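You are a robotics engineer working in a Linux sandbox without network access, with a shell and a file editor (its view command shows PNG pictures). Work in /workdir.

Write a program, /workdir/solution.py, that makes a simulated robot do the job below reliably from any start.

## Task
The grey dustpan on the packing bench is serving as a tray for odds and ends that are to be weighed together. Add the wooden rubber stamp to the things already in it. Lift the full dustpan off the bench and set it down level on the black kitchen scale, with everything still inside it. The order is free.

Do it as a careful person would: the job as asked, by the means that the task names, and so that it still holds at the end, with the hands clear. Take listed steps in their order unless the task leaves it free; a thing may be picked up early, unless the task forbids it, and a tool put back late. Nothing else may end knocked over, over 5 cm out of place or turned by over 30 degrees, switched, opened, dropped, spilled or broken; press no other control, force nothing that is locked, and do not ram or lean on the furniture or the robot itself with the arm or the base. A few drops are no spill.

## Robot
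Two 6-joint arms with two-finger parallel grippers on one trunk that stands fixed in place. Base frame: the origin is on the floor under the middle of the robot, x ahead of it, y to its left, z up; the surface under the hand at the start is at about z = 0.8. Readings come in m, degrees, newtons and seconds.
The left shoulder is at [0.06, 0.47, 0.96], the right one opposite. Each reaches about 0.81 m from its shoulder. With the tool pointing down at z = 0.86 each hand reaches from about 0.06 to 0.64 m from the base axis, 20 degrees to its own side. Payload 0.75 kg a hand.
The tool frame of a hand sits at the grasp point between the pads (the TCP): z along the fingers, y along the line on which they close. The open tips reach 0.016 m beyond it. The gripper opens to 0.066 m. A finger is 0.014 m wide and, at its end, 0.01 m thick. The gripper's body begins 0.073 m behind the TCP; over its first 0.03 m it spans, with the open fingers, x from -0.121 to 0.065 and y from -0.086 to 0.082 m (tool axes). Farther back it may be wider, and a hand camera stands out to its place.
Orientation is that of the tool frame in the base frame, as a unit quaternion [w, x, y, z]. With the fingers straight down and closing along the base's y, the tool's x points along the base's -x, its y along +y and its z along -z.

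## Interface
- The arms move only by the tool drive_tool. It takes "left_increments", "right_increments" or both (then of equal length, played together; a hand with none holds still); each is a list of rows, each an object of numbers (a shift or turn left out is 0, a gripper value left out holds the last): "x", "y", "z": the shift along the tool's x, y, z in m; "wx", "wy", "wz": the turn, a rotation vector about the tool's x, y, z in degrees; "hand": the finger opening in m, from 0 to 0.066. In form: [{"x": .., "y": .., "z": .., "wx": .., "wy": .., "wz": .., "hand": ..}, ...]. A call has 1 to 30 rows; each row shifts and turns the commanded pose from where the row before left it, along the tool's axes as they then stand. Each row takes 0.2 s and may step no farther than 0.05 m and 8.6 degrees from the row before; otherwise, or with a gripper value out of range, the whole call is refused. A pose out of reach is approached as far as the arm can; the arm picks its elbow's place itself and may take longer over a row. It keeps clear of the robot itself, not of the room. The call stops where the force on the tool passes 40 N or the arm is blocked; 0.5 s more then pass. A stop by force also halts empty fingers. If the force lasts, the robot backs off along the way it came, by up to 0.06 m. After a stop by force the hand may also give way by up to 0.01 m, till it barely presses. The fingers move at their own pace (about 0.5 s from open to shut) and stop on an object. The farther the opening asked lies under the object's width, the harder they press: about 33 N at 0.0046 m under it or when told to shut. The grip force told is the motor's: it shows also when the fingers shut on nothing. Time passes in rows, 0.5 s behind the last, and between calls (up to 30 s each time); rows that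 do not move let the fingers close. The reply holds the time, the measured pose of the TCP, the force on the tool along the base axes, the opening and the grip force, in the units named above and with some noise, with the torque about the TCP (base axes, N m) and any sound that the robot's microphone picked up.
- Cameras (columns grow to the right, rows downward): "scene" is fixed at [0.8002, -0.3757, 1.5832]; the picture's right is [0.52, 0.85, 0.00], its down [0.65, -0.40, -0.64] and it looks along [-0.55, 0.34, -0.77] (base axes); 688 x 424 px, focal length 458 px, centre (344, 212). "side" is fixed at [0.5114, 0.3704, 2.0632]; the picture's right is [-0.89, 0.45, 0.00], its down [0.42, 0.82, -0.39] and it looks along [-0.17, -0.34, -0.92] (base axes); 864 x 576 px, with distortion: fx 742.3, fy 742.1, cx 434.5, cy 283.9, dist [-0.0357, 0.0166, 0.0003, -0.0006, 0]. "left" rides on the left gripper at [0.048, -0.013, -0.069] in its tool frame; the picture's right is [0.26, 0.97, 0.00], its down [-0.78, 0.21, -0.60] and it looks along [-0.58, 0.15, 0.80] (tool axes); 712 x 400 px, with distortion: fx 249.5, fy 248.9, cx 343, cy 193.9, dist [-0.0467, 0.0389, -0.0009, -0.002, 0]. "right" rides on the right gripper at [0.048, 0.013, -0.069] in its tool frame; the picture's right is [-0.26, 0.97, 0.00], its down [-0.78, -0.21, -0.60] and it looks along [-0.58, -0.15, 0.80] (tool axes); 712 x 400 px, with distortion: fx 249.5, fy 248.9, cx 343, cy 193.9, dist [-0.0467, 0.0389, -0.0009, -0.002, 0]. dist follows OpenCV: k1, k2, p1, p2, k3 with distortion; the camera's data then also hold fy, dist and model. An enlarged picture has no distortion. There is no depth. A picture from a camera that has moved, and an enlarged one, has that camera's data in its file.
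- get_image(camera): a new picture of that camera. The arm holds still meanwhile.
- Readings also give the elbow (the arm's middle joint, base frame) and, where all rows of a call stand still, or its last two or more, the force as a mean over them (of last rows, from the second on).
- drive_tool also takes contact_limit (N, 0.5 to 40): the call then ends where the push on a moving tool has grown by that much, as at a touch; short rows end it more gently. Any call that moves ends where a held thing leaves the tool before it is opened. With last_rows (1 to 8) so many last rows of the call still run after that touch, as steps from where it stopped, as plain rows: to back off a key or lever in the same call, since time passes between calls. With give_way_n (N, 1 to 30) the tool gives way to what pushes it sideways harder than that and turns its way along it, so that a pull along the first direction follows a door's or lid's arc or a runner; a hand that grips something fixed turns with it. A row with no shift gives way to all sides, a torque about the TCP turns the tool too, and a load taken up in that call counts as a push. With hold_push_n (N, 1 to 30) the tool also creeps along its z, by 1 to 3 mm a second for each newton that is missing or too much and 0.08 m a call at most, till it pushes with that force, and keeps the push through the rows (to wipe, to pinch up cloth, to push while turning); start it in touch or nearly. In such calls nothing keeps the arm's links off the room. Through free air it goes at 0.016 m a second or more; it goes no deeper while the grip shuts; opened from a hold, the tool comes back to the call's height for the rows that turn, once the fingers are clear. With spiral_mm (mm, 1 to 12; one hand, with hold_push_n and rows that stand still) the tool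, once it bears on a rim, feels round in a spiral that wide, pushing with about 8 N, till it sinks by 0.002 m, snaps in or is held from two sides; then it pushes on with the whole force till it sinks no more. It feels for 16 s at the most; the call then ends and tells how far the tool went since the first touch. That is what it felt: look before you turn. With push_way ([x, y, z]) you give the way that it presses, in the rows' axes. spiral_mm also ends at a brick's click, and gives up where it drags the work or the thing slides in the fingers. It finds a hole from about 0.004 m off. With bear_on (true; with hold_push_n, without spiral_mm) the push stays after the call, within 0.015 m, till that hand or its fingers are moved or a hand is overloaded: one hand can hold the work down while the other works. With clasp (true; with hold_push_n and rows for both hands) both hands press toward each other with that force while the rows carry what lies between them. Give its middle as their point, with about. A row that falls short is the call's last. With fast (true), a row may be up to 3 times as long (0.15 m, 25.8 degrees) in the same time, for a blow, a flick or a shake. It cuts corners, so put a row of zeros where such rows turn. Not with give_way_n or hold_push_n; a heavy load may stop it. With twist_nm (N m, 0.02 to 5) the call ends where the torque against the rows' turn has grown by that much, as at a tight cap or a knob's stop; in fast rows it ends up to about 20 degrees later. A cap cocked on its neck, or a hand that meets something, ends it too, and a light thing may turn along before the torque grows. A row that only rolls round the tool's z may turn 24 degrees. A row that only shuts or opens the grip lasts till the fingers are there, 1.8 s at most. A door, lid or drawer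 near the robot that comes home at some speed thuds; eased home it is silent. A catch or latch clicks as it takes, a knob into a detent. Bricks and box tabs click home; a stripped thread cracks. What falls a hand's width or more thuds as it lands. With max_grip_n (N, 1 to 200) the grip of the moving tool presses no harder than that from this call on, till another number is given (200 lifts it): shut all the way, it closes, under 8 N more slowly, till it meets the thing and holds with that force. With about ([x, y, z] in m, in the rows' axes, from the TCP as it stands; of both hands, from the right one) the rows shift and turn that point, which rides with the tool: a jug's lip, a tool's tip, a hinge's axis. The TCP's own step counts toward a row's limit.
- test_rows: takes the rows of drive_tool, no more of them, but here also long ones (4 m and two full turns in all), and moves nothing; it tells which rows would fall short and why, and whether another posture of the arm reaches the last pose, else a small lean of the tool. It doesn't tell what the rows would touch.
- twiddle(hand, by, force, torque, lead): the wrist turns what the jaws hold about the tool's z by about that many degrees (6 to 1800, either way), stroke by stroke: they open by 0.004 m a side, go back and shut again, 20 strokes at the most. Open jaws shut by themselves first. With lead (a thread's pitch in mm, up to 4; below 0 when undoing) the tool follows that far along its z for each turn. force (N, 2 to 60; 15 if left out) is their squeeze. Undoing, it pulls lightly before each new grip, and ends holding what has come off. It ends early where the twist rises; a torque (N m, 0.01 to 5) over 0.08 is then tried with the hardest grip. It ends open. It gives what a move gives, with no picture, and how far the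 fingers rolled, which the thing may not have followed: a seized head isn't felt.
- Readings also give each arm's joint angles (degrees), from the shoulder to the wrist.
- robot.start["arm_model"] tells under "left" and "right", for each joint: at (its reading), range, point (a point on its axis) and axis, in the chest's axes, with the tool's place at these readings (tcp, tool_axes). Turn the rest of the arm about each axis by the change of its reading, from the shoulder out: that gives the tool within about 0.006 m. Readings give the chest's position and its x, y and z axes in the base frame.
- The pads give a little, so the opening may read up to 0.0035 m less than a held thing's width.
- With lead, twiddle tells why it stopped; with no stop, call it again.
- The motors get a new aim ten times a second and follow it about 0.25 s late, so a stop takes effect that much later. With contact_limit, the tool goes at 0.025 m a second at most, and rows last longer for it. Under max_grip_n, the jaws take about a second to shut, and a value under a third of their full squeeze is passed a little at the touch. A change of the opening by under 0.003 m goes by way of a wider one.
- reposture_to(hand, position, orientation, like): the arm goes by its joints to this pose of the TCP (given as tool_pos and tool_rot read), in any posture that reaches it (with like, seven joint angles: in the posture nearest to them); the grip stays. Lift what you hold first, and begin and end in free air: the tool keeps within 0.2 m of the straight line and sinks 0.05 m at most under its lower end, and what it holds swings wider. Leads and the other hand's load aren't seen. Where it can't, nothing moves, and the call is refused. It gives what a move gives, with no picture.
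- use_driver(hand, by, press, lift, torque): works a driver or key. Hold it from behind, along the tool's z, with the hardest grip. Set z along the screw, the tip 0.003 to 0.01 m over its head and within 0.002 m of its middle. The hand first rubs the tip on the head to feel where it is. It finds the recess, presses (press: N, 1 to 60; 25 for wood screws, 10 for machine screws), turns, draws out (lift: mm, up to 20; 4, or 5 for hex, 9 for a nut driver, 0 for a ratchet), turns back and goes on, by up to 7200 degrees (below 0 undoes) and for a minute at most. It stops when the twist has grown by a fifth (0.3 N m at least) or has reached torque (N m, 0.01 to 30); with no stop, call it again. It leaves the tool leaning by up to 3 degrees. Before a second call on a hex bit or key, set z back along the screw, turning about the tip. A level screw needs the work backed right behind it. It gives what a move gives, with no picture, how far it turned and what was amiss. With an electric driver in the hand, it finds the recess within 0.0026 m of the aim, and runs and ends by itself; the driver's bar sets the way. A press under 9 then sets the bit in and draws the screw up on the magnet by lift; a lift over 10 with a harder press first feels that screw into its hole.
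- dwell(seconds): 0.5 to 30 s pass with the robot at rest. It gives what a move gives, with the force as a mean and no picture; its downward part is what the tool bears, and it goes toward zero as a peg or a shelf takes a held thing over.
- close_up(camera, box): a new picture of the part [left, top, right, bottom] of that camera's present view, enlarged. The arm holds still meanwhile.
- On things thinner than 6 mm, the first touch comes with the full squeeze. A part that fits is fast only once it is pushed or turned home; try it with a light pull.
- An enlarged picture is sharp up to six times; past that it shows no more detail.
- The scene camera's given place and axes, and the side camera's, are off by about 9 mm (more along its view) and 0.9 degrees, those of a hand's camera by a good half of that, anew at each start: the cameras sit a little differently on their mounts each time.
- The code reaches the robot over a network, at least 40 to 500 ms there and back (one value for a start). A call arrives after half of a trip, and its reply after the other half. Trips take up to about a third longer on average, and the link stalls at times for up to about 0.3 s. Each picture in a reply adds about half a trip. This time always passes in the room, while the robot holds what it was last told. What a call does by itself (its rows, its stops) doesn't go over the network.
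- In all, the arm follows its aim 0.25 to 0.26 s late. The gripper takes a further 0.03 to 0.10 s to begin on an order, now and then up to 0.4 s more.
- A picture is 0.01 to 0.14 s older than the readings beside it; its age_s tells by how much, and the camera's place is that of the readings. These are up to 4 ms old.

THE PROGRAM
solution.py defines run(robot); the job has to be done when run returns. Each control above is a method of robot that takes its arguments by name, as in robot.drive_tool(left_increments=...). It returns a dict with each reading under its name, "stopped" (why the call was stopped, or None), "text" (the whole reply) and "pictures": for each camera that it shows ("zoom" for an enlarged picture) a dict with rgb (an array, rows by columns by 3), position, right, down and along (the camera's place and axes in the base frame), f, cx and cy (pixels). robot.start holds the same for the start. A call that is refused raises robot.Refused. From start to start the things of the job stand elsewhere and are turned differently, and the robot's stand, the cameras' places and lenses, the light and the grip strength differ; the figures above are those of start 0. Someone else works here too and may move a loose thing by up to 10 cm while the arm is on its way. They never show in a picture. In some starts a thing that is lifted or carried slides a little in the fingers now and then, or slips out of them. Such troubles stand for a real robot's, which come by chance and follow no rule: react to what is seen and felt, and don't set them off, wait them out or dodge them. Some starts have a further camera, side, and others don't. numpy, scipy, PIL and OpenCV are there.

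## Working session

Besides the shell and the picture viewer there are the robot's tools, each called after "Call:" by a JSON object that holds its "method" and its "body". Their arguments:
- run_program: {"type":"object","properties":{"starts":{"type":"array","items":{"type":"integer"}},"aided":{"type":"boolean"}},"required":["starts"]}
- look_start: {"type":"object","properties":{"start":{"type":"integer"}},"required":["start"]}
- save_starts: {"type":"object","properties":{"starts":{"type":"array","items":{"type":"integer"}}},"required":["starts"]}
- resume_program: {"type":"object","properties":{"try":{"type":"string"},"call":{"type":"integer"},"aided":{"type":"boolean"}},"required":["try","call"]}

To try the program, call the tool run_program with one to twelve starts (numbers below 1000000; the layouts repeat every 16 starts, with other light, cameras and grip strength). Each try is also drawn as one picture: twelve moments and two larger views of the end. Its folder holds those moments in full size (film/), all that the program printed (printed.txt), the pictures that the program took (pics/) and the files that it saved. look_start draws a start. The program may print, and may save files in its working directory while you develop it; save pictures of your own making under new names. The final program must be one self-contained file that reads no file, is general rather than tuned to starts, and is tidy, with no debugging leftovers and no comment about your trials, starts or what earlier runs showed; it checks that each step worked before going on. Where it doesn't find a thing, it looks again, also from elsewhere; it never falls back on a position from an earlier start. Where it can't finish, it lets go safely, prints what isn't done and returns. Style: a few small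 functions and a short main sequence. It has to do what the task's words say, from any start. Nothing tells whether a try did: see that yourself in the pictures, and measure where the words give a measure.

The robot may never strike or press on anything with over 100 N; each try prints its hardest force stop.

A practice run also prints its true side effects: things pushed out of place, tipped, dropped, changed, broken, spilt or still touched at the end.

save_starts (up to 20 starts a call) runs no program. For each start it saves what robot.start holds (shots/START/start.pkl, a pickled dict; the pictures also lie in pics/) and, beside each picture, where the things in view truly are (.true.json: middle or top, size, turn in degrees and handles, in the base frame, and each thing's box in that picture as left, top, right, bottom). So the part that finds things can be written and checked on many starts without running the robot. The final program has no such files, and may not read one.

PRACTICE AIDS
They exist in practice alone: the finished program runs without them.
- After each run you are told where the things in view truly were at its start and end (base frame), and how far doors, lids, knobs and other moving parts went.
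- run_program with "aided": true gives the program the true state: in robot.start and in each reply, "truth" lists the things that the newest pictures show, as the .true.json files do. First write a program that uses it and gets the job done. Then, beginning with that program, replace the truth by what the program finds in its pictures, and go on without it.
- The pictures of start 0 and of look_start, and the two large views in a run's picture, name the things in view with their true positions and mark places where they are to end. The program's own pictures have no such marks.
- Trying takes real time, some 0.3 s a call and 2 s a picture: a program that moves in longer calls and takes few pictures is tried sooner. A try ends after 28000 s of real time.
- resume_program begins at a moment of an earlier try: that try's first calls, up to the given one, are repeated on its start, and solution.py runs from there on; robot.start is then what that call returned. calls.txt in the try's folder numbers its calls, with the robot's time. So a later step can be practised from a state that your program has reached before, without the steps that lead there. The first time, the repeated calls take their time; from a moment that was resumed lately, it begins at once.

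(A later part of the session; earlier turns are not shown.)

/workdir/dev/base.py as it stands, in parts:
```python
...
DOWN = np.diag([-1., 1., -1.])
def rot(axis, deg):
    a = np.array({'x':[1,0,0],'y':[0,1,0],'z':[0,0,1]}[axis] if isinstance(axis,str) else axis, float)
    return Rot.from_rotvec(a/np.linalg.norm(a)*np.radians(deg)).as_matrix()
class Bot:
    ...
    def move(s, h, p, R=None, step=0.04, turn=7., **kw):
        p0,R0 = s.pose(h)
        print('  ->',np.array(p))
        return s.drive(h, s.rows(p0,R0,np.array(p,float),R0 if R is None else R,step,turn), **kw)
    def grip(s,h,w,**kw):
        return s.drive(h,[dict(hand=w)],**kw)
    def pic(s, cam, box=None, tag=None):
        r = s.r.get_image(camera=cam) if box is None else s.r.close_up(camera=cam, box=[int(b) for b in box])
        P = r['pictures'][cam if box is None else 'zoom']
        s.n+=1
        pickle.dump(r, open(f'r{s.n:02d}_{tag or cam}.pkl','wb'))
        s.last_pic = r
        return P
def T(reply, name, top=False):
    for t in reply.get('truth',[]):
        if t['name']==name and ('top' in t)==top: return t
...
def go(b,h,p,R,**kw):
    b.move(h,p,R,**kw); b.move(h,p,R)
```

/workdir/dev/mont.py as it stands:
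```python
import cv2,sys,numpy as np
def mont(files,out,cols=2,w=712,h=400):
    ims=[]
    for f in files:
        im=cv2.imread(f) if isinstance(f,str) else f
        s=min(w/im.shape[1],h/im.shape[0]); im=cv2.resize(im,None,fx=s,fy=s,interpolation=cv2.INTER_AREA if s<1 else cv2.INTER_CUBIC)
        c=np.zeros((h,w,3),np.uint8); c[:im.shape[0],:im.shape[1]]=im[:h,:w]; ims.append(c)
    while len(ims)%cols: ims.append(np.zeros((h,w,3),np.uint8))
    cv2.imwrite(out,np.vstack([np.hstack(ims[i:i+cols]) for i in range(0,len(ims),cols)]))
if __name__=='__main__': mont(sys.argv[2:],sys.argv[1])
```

```bash
cd /workdir; d=$(ls -d runs/* | tail -1); echo $d; grep -v "rubber stamp\|tape core" $d/printed.txt | sed 's/stop=None pics=\[\]//' | cut -c1-200; ls $d/pics | grep png | tr '\n' ' '
```

```text
runs/003_start0
  -> [0.292 0.137 0.925]
t=1.2 left p=[0.2934 0.1363 0.9186] rv=[1.1 0.5 0.2] F=[10.3, -14.0, -1.5] T=[0.17, 0.17, 0.02] w=0.0662 g=0.1 
  -> [0.292 0.137 0.925]
t=2.0 left p=[0.2916 0.1376 0.9244] rv=[ 0.   0.  -0.1] F=[9.3, -13.5, 0.5] T=[0.38, 0.15, -0.04] w=0.0662 g=0.1 
  -> [0.292 0.137 0.845]
t=3.5 left p=[0.2944 0.134  0.8601] rv=[-1.8 -1.3  0. ] F=[1.8, -1.7, 4.9] T=[0.37, 0.17, -0.02] w=0.0662 g=0.1 
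  -> [0.292 0.137 0.845]
t=4.2 left p=[0.2919 0.1374 0.8443] rv=[-0.1  0.   0. ] F=[-0.8, 1.2, 4.4] T=[0.22, 0.06, -0.07] w=0.0662 g=0.0 
t=5.5 left p=[0.2918 0.1376 0.8435] rv=[ 0.   0.1 -0.2] F=[-2.8, 2.9, 4.7] T=[0.48, -0.38, -0.1] w=0.0232 g=33.3 
       dustpan [0.362, 0.13, 0.832] yaw 2.0 tilt 0 [0.8, 0.864] [[0.244, 0.126, 0.849]]
       marker pen [0.426, 0.083, 0.813] yaw -89.0 tilt 1 [0.804, 0.822] 
t=7.1 left p=[0.2882 0.143  0.8466] rv=[ 1.8  1.3 -0.9] F=[0.9, -0.7, -9.8] T=[-0.06, -0.32, -0.15] w=0.0216 g=33.4 
       dustpan [0.359, 0.134, 0.835] yaw 1.0 tilt 2 [0.8, 0.87] [[0.24, 0.132, 0.852]]
       marker pen [0.422, 0.085, 0.817] yaw -89.0 tilt 2 [0.807, 0.828] 
t=8.5 left p=[0.2863 0.144  0.8625] rv=[ 2.3  1.9 -0.1] F=[0.9, -0.8, -12.8] T=[-0.23, 0.03, -0.11] w=0.0214 g=33.0 
       dustpan [0.357, 0.136, 0.849] yaw 2.0 tilt 2 [0.809, 0.889] [[0.238, 0.132, 0.869]]
       marker pen [0.42, 0.088, 0.83] yaw -88.0 tilt 2 [0.819, 0.841] 
t=10.0 left p=[0.2871 0.1423 0.8823] rv=[ 2.3  1.9 -0.1] F=[0.0, -0.9, -12.6] T=[-0.27, 0.05, -0.05] w=0.0214 g=33.2 
       dustpan [0.357, 0.134, 0.869] yaw 2.0 tilt 2 [0.828, 0.909] [[0.239, 0.131, 0.889]]
       marker pen [0.42, 0.087, 0.85] yaw -88.0 tilt 2 [0.838, 0.861] 
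t=15.9 left p=[0.288  0.1414 0.8848] rv=[ 1.9  1.8 -0.1] F=[3.2, -3.8, -11.0] T=[-0.24, 0.12, -0.05] w=0.0214 g=33.0 
       dustpan [0.358, 0.133, 0.871] yaw 2.0 tilt 3 [0.83, 0.912] [[0.24, 0.13, 0.891]]
       marker pen [0.421, 0.085, 0.853] yaw -88.0 tilt 2 [0.841, 0.864] 
t=26.5 left p=[0.2885 0.1405 0.8874] rv=[ 1.7  1.6 -0.1] F=[2.9, -4.6, -8.1] T=[-0.1, 0.22, -0.04] w=0.0214 g=32.8 
       dustpan [0.359, 0.132, 0.874] yaw 2.0 tilt 3 [0.833, 0.915] [[0.24, 0.129, 0.894]]
       marker pen [0.422, 0.084, 0.856] yaw -88.0 tilt 3 [0.844, 0.868] 
t=28.0 left p=[0.2888 0.1401 0.8862] rv=[ 2.2 -5.8  0. ] F=[10.2, -13.7, -5.5] T=[0.32, 0.61, 0.07] w=0.0214 g=32.8 
       dustpan [0.359, 0.132, 0.882] yaw 2.0 tilt 6 [0.829, 0.935] [[0.239, 0.128, 0.888]]
       marker pen [0.424, 0.085, 0.871] yaw -88.0 tilt 7 [0.859, 0.884] 
t=29.4 left p=[0.2873 0.1396 0.8987] rv=[0.6 0.6 0. ] F=[-8.7, 11.5, -4.1] T=[-0.24, 0.03, 0.01] w=0.0214 g=33.1 
       dustpan [0.358, 0.131, 0.887] yaw 2.0 tilt 4 [0.845, 0.928] [[0.239, 0.128, 0.905]]
       marker pen [0.421, 0.083, 0.87] yaw -88.0 tilt 4 [0.857, 0.884] 
t=32.5 left p=[0.2908 0.1357 0.8478] rv=[-0.2  0.1  0.1] F=[0.7, -2.1, 10.9] T=[1.23, 0.37, 0.08] w=0.022 g=32.9 
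       dustpan [0.361, 0.129, 0.837] yaw 3.0 tilt 2 [0.8, 0.873] [[0.243, 0.123, 0.854]]
       marker pen [0.426, 0.082, 0.82] yaw -88.0 tilt 2 [0.808, 0.831] 
t=33.5 left p=[0.2911 0.1364 0.8439] rv=[0.  0.1 0.1] F=[2.0, -2.0, 5.7] T=[0.29, 0.31, 0.02] w=0.0654 g=0.1 
       dustpan [0.361, 0.128, 0.832] yaw 3.0 tilt 0 [0.8, 0.864] [[0.243, 0.122, 0.849]]
       marker pen [0.425, 0.082, 0.813] yaw -88.0 tilt 0 [0.804, 0.822] 
  -> [0.292 0.137 0.995]
t=35.0 left p=[0.2897 0.1375 0.9764] rv=[1.8 1.4 0. ] F=[0.8, -1.9, -7.8] T=[-0.28, -0.09, 0.0] w=0.0654 g=0.0 
  -> [0.25 0.33 1.1 ]
t=36.8 left p=[0.252  0.3304 1.1048] rv=[-1.3 -0.6 -0.2] F=[6.0, -5.4, 2.6] T=[-0.09, -0.3, 0.03] w=0.0654 g=0.0 
t=37.7 right p=[ 0.2901 -0.204   1.1358] rv=[-0.2  0.3 -0.1] F=[2.3, 1.9, 3.3] T=[-0.27, 0.11, -0.01] w=0.0402 g=0.0 
  -> [0.379 0.017 0.927]
t=39.9 right p=[0.3778 0.0139 0.928 ] rv=[ -0.7 -24.6   0. ] F=[-9.1, -20.0, -2.8] T=[-0.37, 0.27, -0.18] w=0.0402 g=0.1 
  -> [0.379 0.017 0.927]
t=40.6 right p=[0.3798 0.018  0.9269] rv=[  0.  -25.1   0. ] F=[-9.9, -20.4, -1.0] T=[-0.35, 0.19, -0.19] w=0.0402 g=0.0 
  -> [0.379 0.017 0.827]
t=42.3 right p=[0.3823 0.0214 0.8323] rv=[  0.7 -25.4   0. ] F=[2.0, 4.3, 5.8] T=[-0.31, 0.19, -0.19] w=0.0402 g=0.1 
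  -> [0.379 0.017 0.827]
t=43.2 right p=[0.3789 0.0159 0.8211] rv=[  0.  -25.   -0.1] F=[2.7, 3.7, 2.9] T=[0.02, -0.01, 0.01] w=0.0402 g=0.1 
       dustpan [0.361, 0.128, 0.832] yaw 3.0 tilt 0 [0.8, 0.864] [[0.243, 0.122, 0.849]]
       marker pen [0.425, 0.082, 0.813] yaw -88.0 tilt 0 [0.804, 0.822] 
t=44.4 right p=[0.3781 0.0161 0.821 ] rv=[ -0.1 -25.1   0.2] F=[1.7, 0.8, 2.9] T=[-0.19, -0.03, -0.1] w=0.0029 g=34.2 
       dustpan [0.372, 0.134, 0.838] yaw -3.0 tilt 3 [0.8, 0.875] [[0.253, 0.139, 0.855]]
       marker pen [0.433, 0.084, 0.817] yaw -93.0 tilt 27 [0.801, 0.833] 
t=45.9 right p=[0.3769 0.0108 0.8212] rv=[ -2.1 -24.6   1.5] F=[-0.6, -3.2, -7.6] T=[0.02, -0.61, 0.34] w=0.0028 g=33.5 
       dustpan [0.367, 0.13, 0.833] yaw -1.0 tilt 0 [0.8, 0.866] [[0.249, 0.132, 0.85]]
       marker pen [0.417, 0.08, 0.812] yaw -92.0 tilt 54 [0.798, 0.826] 
t=47.4 right p=[0.3737 0.0082 0.8277] rv=[ -3.2 -23.5   1.2] F=[0.6, -0.6, -12.3] T=[-0.03, -0.1, 0.21] w=0.0028 g=32.9 
       dustpan [0.366, 0.127, 0.838] yaw -2.0 tilt 1 [0.801, 0.874] [[0.248, 0.132, 0.857]]
       marker pen [0.415, 0.077, 0.817] yaw -93.0 tilt 53 [0.802, 0.831] 
t=48.8 right p=[0.3738 0.0093 0.8467] rv=[ -3.2 -23.4   1. ] F=[-0.6, -0.2, -12.6] T=[-0.06, -0.15, 0.16] w=0.0028 g=32.9 
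       dustpan [0.366, 0.128, 0.856] yaw -2.0 tilt 1 [0.82, 0.893] [[0.248, 0.132, 0.876]]
       marker pen [0.415, 0.078, 0.836] yaw -93.0 tilt 53 [0.821, 0.85] 
t=59.7 right p=[0.375  0.0111 0.8527] rv=[ -2.8 -23.8   0.9] F=[3.8, 7.0, -9.7] T=[-0.2, -0.05, 0.05] w=0.0028 g=33.5 
       dustpan [0.367, 0.13, 0.864] yaw -2.0 tilt 1 [0.829, 0.899] [[0.249, 0.134, 0.883]]
       marker pen [0.416, 0.08, 0.843] yaw -93.0 tilt 53 [0.829, 0.856] 
t=62.7 right p=[0.3771 0.0145 0.8214] rv=[ -0.5 -24.8   0.5] F=[1.8, 4.8, 2.9] T=[-0.74, 0.28, -0.22] w=0.0028 g=33.7 
       dustpan [0.37, 0.133, 0.837] yaw -2.0 tilt 2 [0.8, 0.874] [[0.251, 0.137, 0.854]]
       marker pen [0.419, 0.083, 0.815] yaw -93.0 tilt 55 [0.799, 0.831] 
t=63.8 right p=[0.3773 0.0145 0.8213] rv=[ -0.3 -25.    0. ] F=[-4.4, -10.8, 2.1] T=[-0.14, 0.14, -0.07] w=0.04 g=0.1 
       dustpan [0.37, 0.134, 0.832] yaw -2.0 tilt 0 [0.8, 0.864] [[0.251, 0.139, 0.849]]
       marker pen [0.419, 0.083, 0.812] yaw -93.0 tilt 54 [0.798, 0.825] 
  -> [0.379 0.017 0.927]
t=65.1 right p=[0.377  0.0163 0.9021] rv=[ -1.7 -24.4   0.6] F=[-0.9, -0.4, -8.1] T=[0.27, -0.2, 0.15] w=0.04 g=0.1 
000_left.png 000_right.png 000_scene.png 000_side.png 003_left.png 006_left.png 009_scene.png 010_left.png 012_scene.png 014_scene.png 016_scene.png 017_left.png 018_zoom.png 021_scene.png 024_scene.png 026_scene.png 028_scene.png 030_scene.png 032_scene.png 039_right.png 042_scene.png 043_right.png 045_scene.png 046_right.png 048_scene.png 050_scene.png 052_scene.png 053_right.png 054_zoom.png 057_scene.png 059_scene.png 061_scene.png 
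```

```bash
cd /workdir/runs/003_start0/pics; python3 /workdir/dev/mont.py /workdir/pics/a.png 003_left.png 006_left.png 017_left.png 018_zoom.png
cd /workdir; python3 - <<'E'
import pickle,numpy as np,cv2
from scipy.spatial.transform import Rotation as Rot
np.set_printoptions(precision=4,suppress=True,linewidth=200)
rows=[]
for h in ['left','right']:
  crops=[]
  for s in range(20):
    st=pickle.load(open(f'shots/{s}/start.pkl','rb')); P=st['pictures'][h]
    q=st[h+'_tool_rot']; R=Rot.from_quat([*q[1:],q[0]]).as_matrix(); p=np.array(st[h+'_tool_pos'])
    if s<6: print(h,s,R.T@(P['position']-p),R.T@P['along'],R.T@P['right'],P['f'],P['cx'],P['cy'],P['rgb'].shape,P.get('dist'),P.get('model'))
    if s<6:
        im=P['rgb'][:,:,::-1].copy()
        for y in(-1,1):
            X=p+R@np.array([0,y*st[h+'_gripper_width']/2,0.016])-P['position']
            u=P['cx']+P['f']*(X@P['right'])/(X@P['along']); v=P['cy']+P['f']*(X@P['down'])/(X@P['along'])
            cv2.circle(im,(int(u),int(v)),3,(0,255,0),-1)
        crops.append(im[70:230,230:470])
  rows.append(np.hstack(crops))
cv2.imwrite('pics/b.png',np.vstack(rows))
for s in range(20):
    P=pickle.load(open(f'shots/{s}/start.pkl','rb'))['pictures']; print(s,[(P[c]['f'],P[c]['rgb'].shape[:2],P[c].get('model')) for c in P])
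E
```

```text
left 0 [ 0.0477 -0.0128 -0.0691] [-0.5775  0.1528  0.802 ] [0.2562 0.9666 0.0002] 249.5 343.0 193.9 (400, 712, 3) [-0.0467  0.0389 -0.0009 -0.002   0.    ] radial
left 1 [ 0.0479 -0.0127 -0.0695] [-0.5781  0.1522  0.8016] [0.2558 0.9667 0.001 ] 249.5 343.0 193.9 (400, 712, 3) [-0.0467  0.0389 -0.0009 -0.002   0.    ] radial
left 2 [ 0.0475 -0.013  -0.0691] [-0.5768  0.1535  0.8023] [ 0.2568  0.9665 -0.0001] 249.5 343.0 193.9 (400, 712, 3) [-0.0467  0.0389 -0.0009 -0.002   0.    ] radial
left 3 [ 0.0479 -0.0127 -0.0696] [-0.5773  0.1537  0.8019] [ 0.2552  0.9669 -0.0015] 249.5 343.0 193.9 (400, 712, 3) [-0.0467  0.0389 -0.0009 -0.002   0.    ] radial
left 4 [ 0.0477 -0.0126 -0.0691] [-0.5756  0.1514  0.8035] [ 0.2532  0.9673 -0.0008] 249.5 343.0 193.9 (400, 712, 3) [-0.0467  0.0389 -0.0009 -0.002   0.    ] radial
left 5 [ 0.0476 -0.0129 -0.0695] [-0.5784  0.1528  0.8013] [ 0.2554  0.9668 -0.0001] 249.5 343.0 193.9 (400, 712, 3) [-0.0467  0.0389 -0.0009 -0.002   0.    ] radial
right 0 [ 0.0471  0.0129 -0.0684] [-0.5765 -0.1532  0.8025] [-0.2569  0.9664 -0.    ] 249.5 343.0 193.9 (400, 712, 3) [-0.0467  0.0389 -0.0009 -0.002   0.    ] radial
right 1 [ 0.0473  0.0123 -0.0685] [-0.577  -0.1544  0.802 ] [-0.2555  0.9669  0.0022] 249.5 343.0 193.9 (400, 712, 3) [-0.0467  0.0389 -0.0009 -0.002   0.    ] radial
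right 2 [ 0.0474  0.0133 -0.0686] [-0.5756 -0.1528  0.8034] [-0.2563  0.9665  0.0001] 249.5 343.0 193.9 (400, 712, 3) [-0.0467  0.0389 -0.0009 -0.002   0.    ] radial
right 3 [ 0.048   0.0132 -0.0684] [-0.5752 -0.1542  0.8033] [-0.2576  0.9662  0.0011] 249.5 343.0 193.9 (400, 712, 3) [-0.0467  0.0389 -0.0009 -0.002   0.    ] radial
right 4 [ 0.0481  0.0128 -0.0683] [-0.5756 -0.1539  0.8031] [-0.2577  0.9662  0.0005] 249.5 343.0 193.9 (400, 712, 3) [-0.0467  0.0389 -0.0009 -0.002   0.    ] radial
right 5 [ 0.0474  0.0135 -0.0683] [-0.577  -0.1542  0.8021] [-0.2562  0.9666  0.0015] 249.5 343.0 193.9 (400, 712, 3) [-0.0467  0.0389 -0.0009 -0.002   0.    ] radial
0 [(458.4, (424, 688), None), (249.5, (400, 712), 'radial'), (249.5, (400, 712), 'radial'), (742.3, (576, 864), 'radial')]
1 [(510.5, (424, 688), None), (249.5, (400, 712), 'radial'), (249.5, (400, 712), 'radial'), (650.4, (576, 864), 'radial')]
2 [(461.9, (424, 688), None), (249.5, (400, 712), 'radial'), (249.5, (400, 712), 'radial'), (651.8, (576, 864), 'radial')]
3 [(582.5, (424, 688), None), (249.5, (400, 712), 'radial'), (249.5, (400, 712), 'radial'), (550.3, (576, 864), 'radial')]
4 [(522.9, (424, 688), None), (249.5, (400, 712), 'radial'), (249.5, (400, 712), 'radial'), (616.2, (576, 864), 'radial')]
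5 [(544.4, (424, 688), None), (249.5, (400, 712), 'radial'), (249.5, (400, 712), 'radial'), (599.2, (576, 864), 'radial')]
6 [(582.5, (424, 688), None), (249.5, (400, 712), 'radial'), (249.5, (400, 712), 'radial'), (742.3, (576, 864), 'radial')]
7 [(582.5, (424, 688), None), (249.5, (400, 712), 'radial'), (249.5, (400, 712), 'radial'), (742.3, (576, 864), 'radial')]
8 [(582.5, (424, 688), None), (249.5, (400, 712), 'radial'), (249.5, (400, 712), 'radial'), (742.3, (576, 864), 'radial')]
9 [(476.6, (424, 688), None), (249.5, (400, 712), 'radial'), (249.5, (400, 712), 'radial'), (742.3, (576, 864), 'radial')]
10 [(547.7, (424, 688), None), (249.5, (400, 712), 'radial'), (249.5, (400, 712), 'radial'), (742.3, (576, 864), 'radial')]
11 [(565.9, (424, 688), None), (249.5, (400, 712), 'radial'), (249.5, (400, 712), 'radial'), (742.3, (576, 864), 'radial')]
12 [(495.1, (424, 688), None), (249.5, (400, 712), 'radial'), (249.5, (400, 712), 'radial'), (742.3, (576, 864), 'radial')]
13 [(582.5, (424, 688), None), (249.5, (400, 712), 'radial'), (249.5, (400, 712), 'radial'), (742.3, (576, 864), 'radial')]
14 [(444.2, (424, 688), None), (249.5, (400, 712), 'radial'), (249.5, (400, 712), 'radial'), (559.7, (576, 864), 'radial')]
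15 [(582.5, (424, 688), None), (249.5, (400, 712), 'radial'), (249.5, (400, 712), 'radial'), (562.0, (576, 864), 'radial')]
16 [(582.5, (424, 688), None), (249.5, (400, 712), 'radial'), (249.5, (400, 712), 'radial'), (742.3, (576, 864), 'radial')]
17 [(508.5, (424, 688), None), (249.5, (400, 712), 'radial'), (249.5, (400, 712), 'radial'), (742.3, (576, 864), 'radial')]
18 [(488.7, (424, 688), None), (249.5, (400, 712), 'radial'), (249.5, (400, 712), 'radial'), (644.6, (576, 864), 'radial')]
19 [(533.5, (424, 688), None), (249.5, (400, 712), 'radial'), (249.5, (400, 712), 'radial'), (742.3, (576, 864), 'radial')]
```

View /workdir/pics/a.png

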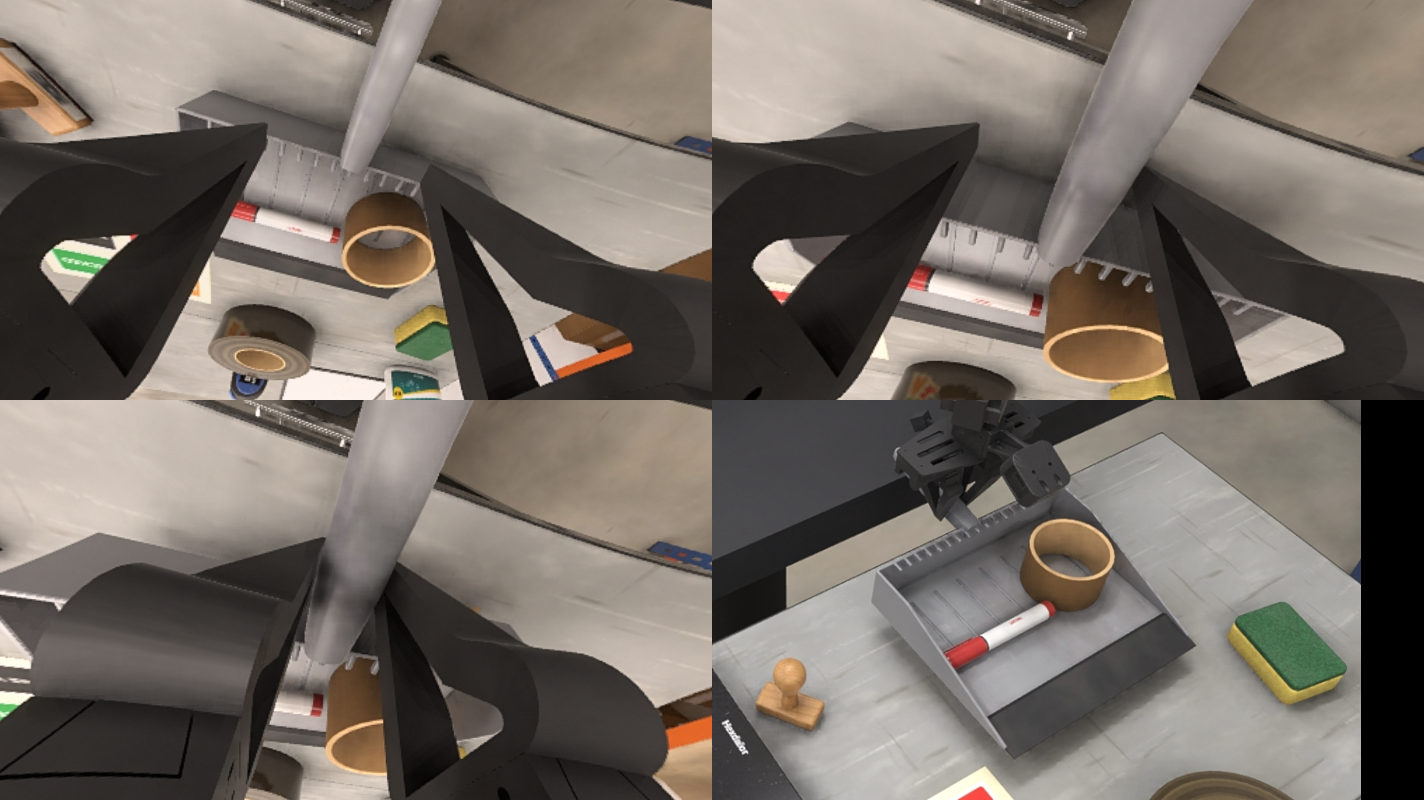

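View /workdir/pics/b.png

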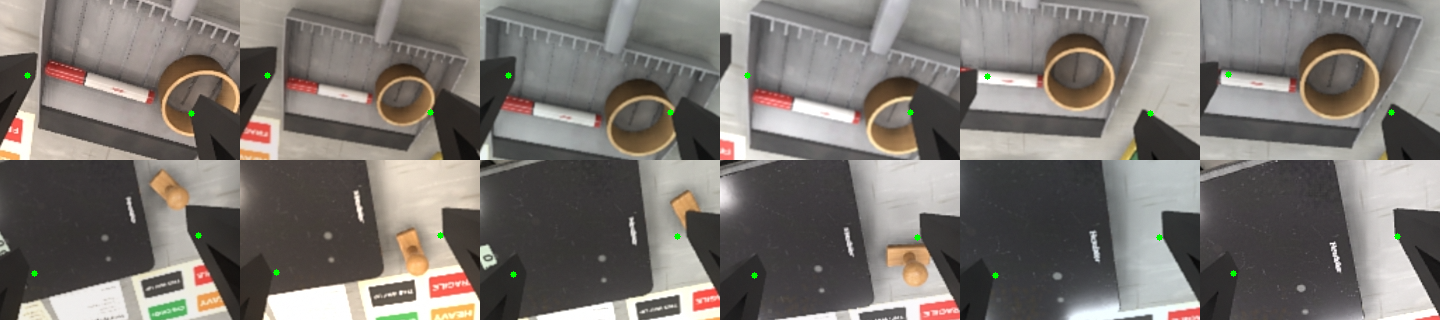

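```bash
cd /workdir; cat > dev/e3.py <<'E'
import builtins
LOG=open('log.txt','w')
def print(*a): builtins.print(*a,file=LOG,flush=True)
def project(P,X):
    d=np.asarray(X)-P['position']; return np.array([P['cx']+P['f']*(d@P['right'])/(d@P['along']),P['cy']+P['f']*(d@P['down'])/(d@P['along'])])
def zoom(b,cam,c,half,tag):
    P=b.r.start['pictures'][cam]; c=np.array(c)
    uv=np.array([project(P,c+np.array([i,j,k])*half) for i in(-1,1) for j in(-1,1) for k in (-1,1)])
    H,W=P['rgb'].shape[:2]
    b.pic(cam,[max(0,uv[:,0].min()),max(0,uv[:,1].min()),min(W,uv[:,0].max()),min(H,uv[:,1].max())],tag)
def run(robot):
    b=Bot(robot); pickle.dump(robot.start,open('r00_start.pkl','wb'))
    d=np.array(T(robot.start,'dustpan',True)['top']); s=np.array(T(robot.start,'rubber stamp')['handles'][0]); k=T(robot.start,'kitchen scale')['centre']
    b.move('left',[0.2,0.36,1.12],DOWN); b.move('right',[0.15,-0.5,1.12],DOWN)
    b.pic('scene')
    for cam in ('scene','side'):
        if cam in robot.start['pictures']:
            zoom(b,cam,d+[-0.038,0,0.025],[0.18,0.13,0.03],cam+'pan'); zoom(b,cam,k,[0.13,0.15,0.015],cam+'scale'); zoom(b,cam,s-[0,0,0.02],[0.045,0.045,0.045],cam+'stamp')
    go(b,'left',d+[0.04,0,0.26],DOWN); b.pic('left',tag='leftpan')
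    for w in (0.04,0.015,0.066):
        b.grip('left',w); b.pic('left',tag='leftfing')
    go(b,'left',d+[0.0,0.05,0.17],rot('z',-90)@rot('y',-20)@DOWN); b.pic('left',tag='leftpan')
    go(b,'left',d+[-0.06,0,0.18],DOWN); b.pic('left',tag='leftpan')
    b.move('left',[0.2,0.36,1.12],DOWN)
    R=rot('z',50)@rot('y',-38)@DOWN
    go(b,'right',s+[0,0,0.15],R); b.pic('right',tag='rightstamp')
    go(b,'right',s+[0,0,0.07],R); b.pic('right',tag='rightstamp')
    go(b,'right',s-R[:,2]*0.05,R); b.pic('right',tag='rightstamp')
    go(b,'right',s+[0,0,0.15],R)
    go(b,'right',d+[-0.03,-0.04,0.2],R); b.pic('right',tag='rightpan')
    for w in (0.04,0.015,0.066):
        b.grip('right',w); b.pic('right',tag='rightfing')
    go(b,'right',d+[-0.03,-0.04,0.12],R); b.pic('right',tag='rightpan')
    R=rot('x',38)@rot('y',-20)@DOWN; g=d+[-0.108,0,0.04]
    go(b,'right',g-R[:,2]*0.2+[0.08,0,0],R); b.pic('right',tag='rightpan')
    go(b,'right',g-R[:,2]*0.15,R); b.pic('right',tag='rightpan')
    go(b,'right',g-R[:,2]*0.06,R); b.pic('right',tag='rightpan'); b.pic('scene')
    go(b,'right',g-R[:,2]*0.15,R)
    go(b,'right',np.array(k)+[0,0,0.25],DOWN); b.pic('right',tag='rightscale')
E
cat dev/base.py dev/e3.py > solution.py
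```

```text
(no output)
```

Call:
{"method": "run_program", "body": {"starts": [4,7,10], "aided": true}}

```text
start 4: the program ran to its end; ended at 66 s after 63 calls; force stops 0; side effects: none; picture: runs/004_start4/film.png
truly, at the start (base frame, m): rubber stamp middle [0.442, 0.011, 0.839], turned -22.0 degrees; dustpan top [0.45, 0.187, 0.805], turned 0.0 degrees; dustpan middle [0.412, 0.187, 0.832], turned 0.0 degrees; kitchen scale pan top [0.425, -0.232, 0.824], turned 0.0 degrees; empty tape core middle [0.45, 0.248, 0.828], turned -90.0 degrees; kitchen scale middle [0.425, -0.25, 0.812], turned 0.0 degrees; marker pen middle [0.475, 0.137, 0.813], turned -90.0 degrees; kitchen scale tare button middle [0.503, -0.356, 0.825], slid to -0.0 (shut 0.0, open 0.002); this way up label middle [0.598, -0.103, 0.801], turned -90.0 degrees; fragile label middle [0.598, 0.003, 0.801], turned -90.0 degrees; packing slip middle [0.61, -0.262, 0.8]; label backing sheet middle [0.635, -0.05, 0.8], turned -90.0 degrees; sponge middle [0.62, 0.39, 0.816]; checked label middle [0.671, -0.103, 0.801], turned -90.0 degrees; heavy label middle [0.671, 0.003, 0.801], turned -90.0 degrees
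truly, at the end (base frame, m): rubber stamp middle [0.442, 0.011, 0.839], turned -22.0 degrees; dustpan top [0.45, 0.187, 0.805], turned 0.0 degrees; dustpan middle [0.412, 0.187, 0.832], turned 0.0 degrees; kitchen scale pan top [0.425, -0.232, 0.824], turned 0.0 degrees; kitchen scale middle [0.425, -0.25, 0.812], turned 0.0 degrees; kitchen scale tare button middle [0.503, -0.356, 0.825], slid to -0.0 (shut 0.0, open 0.002); packing slip middle [0.61, -0.262, 0.8]; this way up label middle [0.598, -0.103, 0.801], turned -90.0 degrees; packing slip middle [0.61, -0.425, 0.8]; checked label middle [0.671, -0.103, 0.801], turned -90.0 degrees; label backing sheet middle [0.635, -0.05, 0.8], turned -90.0 degrees; empty tape core middle [0.45, 0.248, 0.828], turned -90.0 degrees; fragile label middle [0.598, 0.003, 0.801], turned -90.0 degrees; heavy label middle [0.671, 0.003, 0.801], turned -90.0 degrees
truly, parts that move: kitchen scale tare button slides from 0 (shut) to 2 (open) mm: -0 at the start, -0 to -0 on the way, -0 at the end; spray bottle trigger turns from 0 (shut) to 20 (open) degrees: -0 at the start, -0 to -0 on the way, -0 at the end; top desk pedestal drawer slides from 0 (shut) to 455 (open) mm: 0 at the start, 0 to 0 on the way, 0 at the end

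start 7: the program ran to its end; ended at 72 s after 63 calls; force stops 0; side effects: none; picture: runs/004_start7/film.png
truly, at the start (base frame, m): rubber stamp middle [0.437, -0.103, 0.839], turned 53.0 degrees; dustpan top [0.4, 0.137, 0.805], turned 0.0 degrees; dustpan middle [0.362, 0.137, 0.832], turned 0.0 degrees; kitchen scale pan top [0.375, -0.282, 0.824], turned 0.0 degrees; kitchen scale middle [0.375, -0.3, 0.812], turned 0.0 degrees; this way up label middle [0.548, -0.153, 0.801], turned -90.0 degrees; empty tape core middle [0.4, 0.197, 0.828], turned -90.0 degrees; marker pen middle [0.425, 0.087, 0.813], turned -90.0 degrees; kitchen scale tare button middle [0.453, -0.406, 0.825], slid to -0.0 (shut 0.0, open 0.002); packing slip middle [0.56, -0.312, 0.8]; fragile label middle [0.548, -0.047, 0.801], turned -90.0 degrees; label backing sheet middle [0.585, -0.1, 0.8], turned -90.0 degrees; checked label middle [0.621, -0.153, 0.801], turned -90.0 degrees; heavy label middle [0.621, -0.047, 0.801], turned -90.0 degrees; packing slip middle [0.56, -0.475, 0.8]
truly, at the end (base frame, m): rubber stamp middle [0.437, -0.103, 0.839], turned 53.0 degrees; dustpan top [0.4, 0.137, 0.805], turned 0.0 degrees; dustpan middle [0.362, 0.137, 0.832], turned 0.0 degrees; kitchen scale pan top [0.375, -0.282, 0.824], turned 0.0 degrees; kitchen scale middle [0.375, -0.3, 0.812], turned 0.0 degrees; kitchen scale tare button middle [0.453, -0.406, 0.825], slid to -0.0 (shut 0.0, open 0.002); packing slip middle [0.56, -0.312, 0.8]; this way up label middle [0.548, -0.153, 0.801], turned -90.0 degrees; packing slip middle [0.56, -0.475, 0.8]; empty tape core middle [0.4, 0.197, 0.828], turned -90.0 degrees; checked label middle [0.621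, -0.153, 0.801], turned -90.0 degrees; label backing sheet middle [0.585, -0.1, 0.8], turned -90.0 degrees; fragile label middle [0.548, -0.047, 0.801], turned -90.0 degrees; heavy label middle [0.621, -0.047, 0.801], turned -90.0 degrees
truly, parts that move: kitchen scale tare button slides from 0 (shut) to 2 (open) mm: -0 at the start, -0 to -0 on the way, -0 at the end; spray bottle trigger turns from 0 (shut) to 20 (open) degrees: -0 at the start, -0 to -0 on the way, -0 at the end

start 10: the program ran to its end; ended at 57 s after 63 calls; force stops 0; side effects: none; picture: runs/004_start10/film.png
truly, at the start (base frame, m): rubber stamp middle [0.472, -0.15, 0.839], turned 140.0 degrees; dustpan top [0.4, 0.087, 0.805], turned 0.0 degrees; dustpan middle [0.362, 0.087, 0.832], turned 0.0 degrees; kitchen scale pan top [0.375, -0.332, 0.824], turned 0.0 degrees; kitchen scale middle [0.375, -0.35, 0.812], turned 0.0 degrees; empty tape core middle [0.4, 0.147, 0.828], turned -90.0 degrees; kitchen scale tare button middle [0.453, -0.456, 0.825], slid to -0.0 (shut 0.0, open 0.002); marker pen middle [0.425, 0.037, 0.813], turned -90.0 degrees; packing slip middle [0.56, -0.362, 0.8]; this way up label middle [0.548, -0.203, 0.801], turned -90.0 degrees; label backing sheet middle [0.585, -0.15, 0.8], turned -90.0 degrees; checked label middle [0.621, -0.203, 0.801], turned -90.0 degrees; packing slip middle [0.56, -0.525, 0.8]; fragile label middle [0.548, -0.097, 0.801], turned -90.0 degrees; heavy label middle [0.621, -0.097, 0.801], turned -90.0 degrees; sponge middle [0.57, 0.29, 0.816]
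truly, at the end (base frame, m): rubber stamp middle [0.472, -0.15, 0.839], turned 140.0 degrees; dustpan top [0.4, 0.087, 0.805], turned 0.0 degrees; dustpan middle [0.362, 0.087, 0.832], turned 0.0 degrees; kitchen scale pan top [0.375, -0.332, 0.824], turned 0.0 degrees; kitchen scale middle [0.375, -0.35, 0.812], turned 0.0 degrees; kitchen scale tare button middle [0.453, -0.456, 0.825], slid to -0.0 (shut 0.0, open 0.002); packing slip middle [0.56, -0.362, 0.8]; this way up label middle [0.548, -0.203, 0.801], turned -90.0 degrees; packing slip middle [0.56, -0.525, 0.8]; checked label middle [0.621, -0.203, 0.801], turned -90.0 degrees; label backing sheet middle [0.585, -0.15, 0.8], turned -90.0 degrees; fragile label middle [0.548, -0.097, 0.801], turned -90.0 degrees; empty tape core middle [0.4, 0.147, 0.828], turned -90.0 degrees; heavy label middle [0.621, -0.097, 0.801], turned -90.0 degrees
truly, parts that move: kitchen scale tare button slides from 0 (shut) to 2 (open) mm: -0 at the start, -0 to -0 on the way, -0 at the end; spray bottle trigger turns from 0 (shut) to 20 (open) degrees: -0 at the start, -0 to -0 on the way, -0 at the end; top desk pedestal drawer slides from 0 (shut) to 455 (open) mm: 0 at the start, 0 to 0 on the way, 0 at the end
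```

```bash
cd /workdir
ls runs/004_start4 | tr '\n' ' '; cat > dev/pm.py <<'E'
import sys,pickle,cv2
sys.path.insert(0,'/workdir/dev')
from mont import mont
def img(f):
    r=pickle.load(open(f,'rb')); return list(r['pictures'].values())[0]['rgb'][:,:,::-1].copy()
if __name__=='__main__':
    mont([img(f) for f in sys.argv[2:]],'/workdir/pics/a.png',cols=int(sys.argv[1]),w=1424//int(sys.argv[1]),h=800//int(sys.argv[1]))
E
cd runs/004_start4; python3 ../../dev/pm.py 3 r08* r10* r12* r14* r15* r16* r17* r21* r22* r23* r24* r25*; grep -A1 -- "->" log.txt | grep "^t=" | cut -c1-110 | tail -24 | awk 'NR%2==0'
```

```text
calls.txt film film.png log.txt pics printed.txt r00_start.pkl r01_scene.pkl r02_scenepan.pkl r03_scenescale.pkl r04_scenestamp.pkl r05_sidepan.pkl r06_sidescale.pkl r07_sidestamp.pkl r08_leftpan.pkl r09_leftfing.pkl r10_leftfing.pkl r11_leftfing.pkl r12_leftpan.pkl r13_leftpan.pkl r14_rightstamp.pkl r15_rightstamp.pkl r16_rightstamp.pkl r17_rightpan.pkl r18_rightfing.pkl r19_rightfing.pkl r20_rightfing.pkl r21_rightpan.pkl r22_rightpan.pkl r23_rightpan.pkl r24_rightpan.pkl r25_scene.pkl r26_rightscale.pkl solution.py t=27.6 left p=[0.2042 0.3565 1.117 ] rv=[-0.3 -0.3  0. ] F=[5.1, -6.0, 6.2] T=[-0.17, -0.34, 0.03] w=0.0658 g=
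t=32.2 right p=[0.4411 0.0135 1.0113] rv=[ 16.9 -35.7  48.8] F=[-14.6, -16.4, -4.3] T=[-0.31, 0.14, -0.03] w=0
t=34.9 right p=[0.4426 0.0103 0.928 ] rv=[ 16.4 -35.4  47.9] F=[4.5, 5.5, 6.7] T=[-0.35, 0.34, -0.02] w=0.0659
t=37.3 right p=[ 0.4228 -0.0133  0.8989] rv=[ 16.7 -35.5  48.1] F=[12.3, 15.1, -2.6] T=[-0.43, 0.24, 0.0] w=0.
t=39.9 right p=[0.4406 0.0106 1.0232] rv=[ 16.8 -36.5  48.1] F=[-10.1, -14.3, -7.7] T=[0.36, -0.19, 0.04] w=0.
t=42.5 right p=[0.4253 0.1149 1.0193] rv=[ 17.1 -36.4  48.3] F=[-7.4, -15.0, -1.8] T=[0.24, -0.03, 0.13] w=0.0
t=49.8 right p=[0.4195 0.1471 0.924 ] rv=[ 16.5 -35.5  48. ] F=[-4.2, -9.8, 1.7] T=[0.36, -0.3, -0.02] w=0.066
t=53.7 right p=[0.3537 0.0705 0.9923] rv=[ 37.6 -18.9  -6.9] F=[11.3, 18.1, 0.8] T=[0.07, 0.03, -0.02] w=0.066
t=56.1 right p=[0.2884 0.0994 0.9551] rv=[ 37.5 -19.7  -6.5] F=[-3.0, -10.8, 0.6] T=[0.17, -0.14, 0.01] w=0.06
t=58.7 right p=[0.3222 0.1532 0.8841] rv=[ 37.2 -19.1  -6.4] F=[-2.3, -5.4, 2.0] T=[-0.37, 0.21, -0.13] w=0.06
t=61.8 right p=[0.2897 0.0992 0.9555] rv=[ 37.3 -19.2  -6.7] F=[8.3, 21.7, -2.2] T=[-0.08, 0.08, -0.06] w=0.06
t=65.4 right p=[ 0.4264 -0.2529  1.0625] rv=[-0.1  0.1  0.1] F=[-15.9, -10.7, -11.3] T=[0.32, -0.28, 0.04] w=0
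```

View /workdir/pics/a.png

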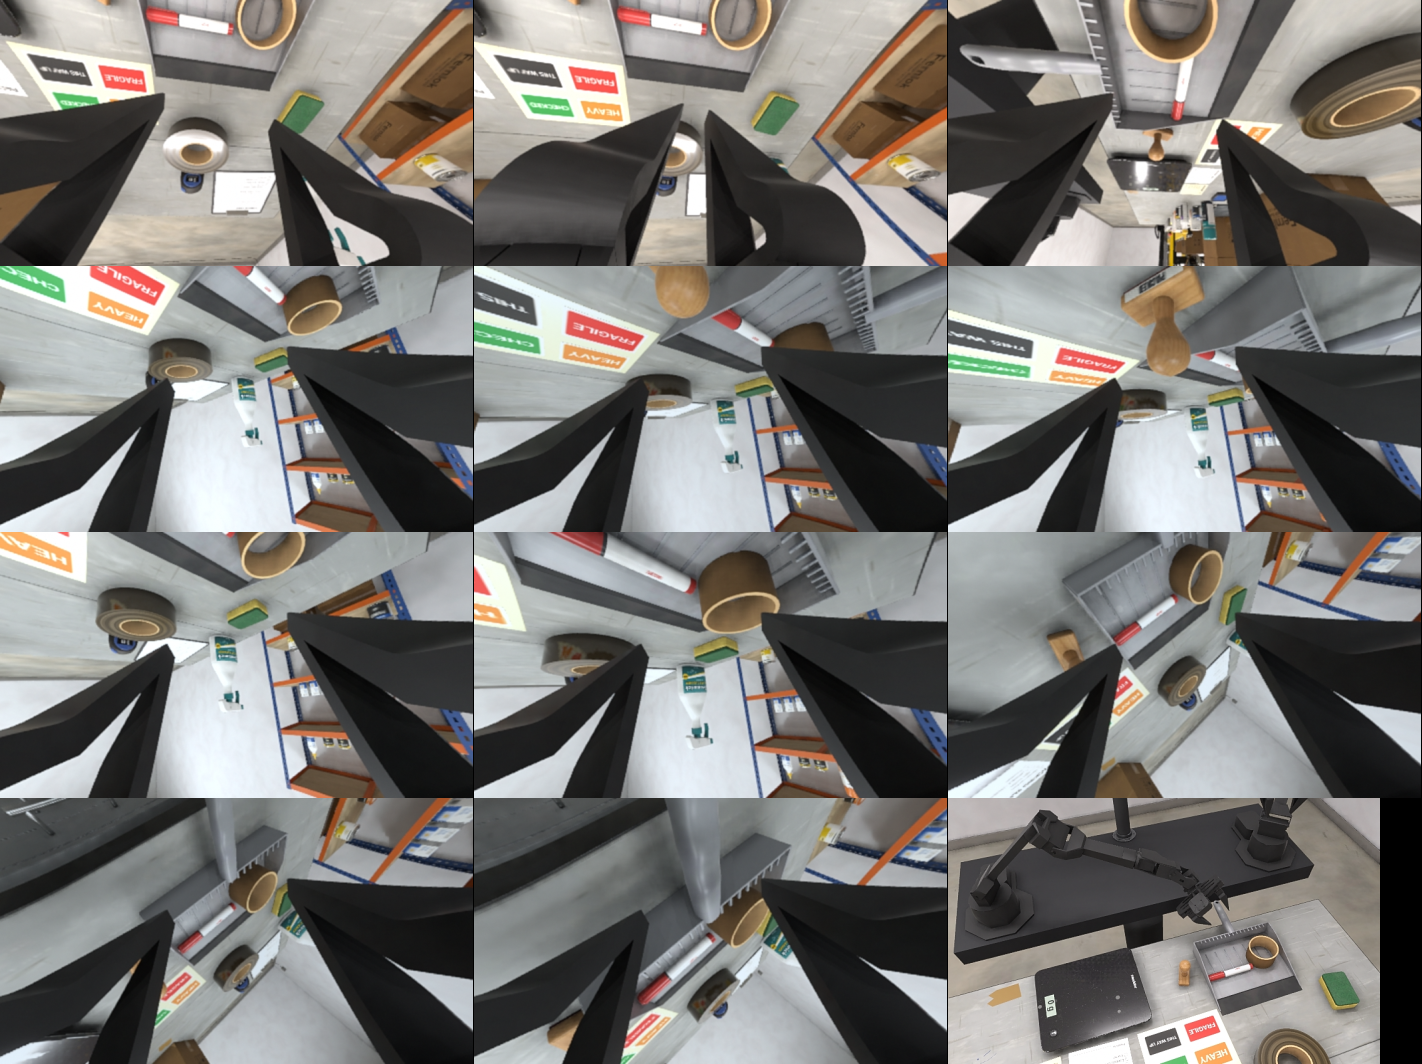

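```bash
cd /workdir; cat > dev/ba.py <<'E'
import pickle,numpy as np
from scipy.optimize import least_squares
from scipy.spatial.transform import Rotation as Rot
np.set_printoptions(precision=4,suppress=True,linewidth=200)
A=pickle.load(open('runs/002_start0/r01_side.pkl','rb'))['pictures']['zoom']
B=pickle.load(open('runs/002_start0/r02_scene.pkl','rb'))['pictures']['zoom']
def proj(P,X,e):
    R=Rot.from_rotvec(e[3:]).as_matrix()@np.c_[P['right'],P['down'],P['along']]
    d=(X-P['position']-e[:3])@R
    return np.array([P['cx']+P['f']*d[0]/d[2],P['cy']+P['f']*d[1]/d[2]])
d=np.array([0.4,0.137,0.8])
names=['backtop','backbot','lip','lipin','wallend','knee','tip','root']
init=np.array([[-.085,.11,.05],[-.085,.11,0],[.1335,.1225,0],[.09,.115,.005],[.12,.12,.005],[-.04,.11,.05],[-.21,0,.055],[-.085,0,.045]])
obs=[(0,'backtop',-1,434,19),(0,'backtop',1,612,352),(0,'lip',-1,146,179),(0,'lip',1,305,521),(0,'lipin',-1,208,152),(0,'lipin',1,365,484),(0,'wallend',-1,162,170),(0,'wallend',1,323,512),(0,'tip',0,694,94),(0,'root',0,517,180),
(1,'backtop',-1,156,183),(1,'backbot',-1,151,216),(1,'backtop',1,373,80),(1,'lip',-1,307,400),(1,'lip',1,529,268),(1,'lipin',-1,279,353),(1,'lipin',1,495,233),(1,'wallend',-1,299,389),(1,'wallend',1,520,255),(1,'tip',0,187,40),(1,'root',0,265,133),(1,'knee',-1,184,213),(1,'knee',1,405,110)]
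def res(v):
    e=v[:12].reshape(2,6); M=v[12:].reshape(-1,3); r=[]
    for c,n,s,u,w in obs:
        X=M[names.index(n)]*[1,s,1]+d
        r+=list(proj([A,B][c],X,e[c])-[u,w])
    r+=list((e/[.008,.008,.008,.012,.012,.012]).ravel())
    r+=list((M[2]-init[2])/0.0003)+[M[1,2]/0.0003,(M[6,0]+.2095)/.001]+list(((M-init)/0.03).ravel())
    return np.array(r)
s=least_squares(res,np.r_[np.zeros(12),init.ravel()])
print(s.x[:12].reshape(2,6)); print(res(s.x)[:2*len(obs)].round(1))
for n,m in zip(names,s.x[12:].reshape(-1,3)): print(n,m)
E
python3 dev/ba.py; cd runs/004_start10; python3 ../../dev/pm.py 2 r02* r03* ../004_start7/r03* ../004_start7/r16*
```

```text
[[ 0.0013  0.0031  0.0045  0.0018 -0.0012  0.0004]
 [ 0.0034 -0.0156  0.0079  0.0113 -0.0044  0.0049]]
[-0.3  0.8  0.2  0.1  0.9 -0.7  0.4  0.5 -1.6  0.1 -0.8 -0.7  0.7 -0.6 -0.6  0.3 -1.3 -2.1  2.5  2.2 -0.4 -0.1  0.  -0.  -0.1 -0.5  0.3 -0.1  1.6  0.8 -1.4  0.4 -1.6 -1.1 -1.  -2.1  1.2  2.4 -1.5
  0.6  2.9 -0.2  1.1  2.3 -1.2 -2.5]
backtop [-0.0813  0.1221  0.0429]
backbot [-0.0798  0.1239 -0.    ]
lip [ 0.1335  0.1223 -0.    ]
lipin [0.0907 0.119  0.0059]
wallend [0.1216 0.1224 0.0024]
knee [-0.0391  0.1214  0.0438]
tip [-0.2092  0.      0.0469]
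root [-0.0812  0.      0.038 ]
```

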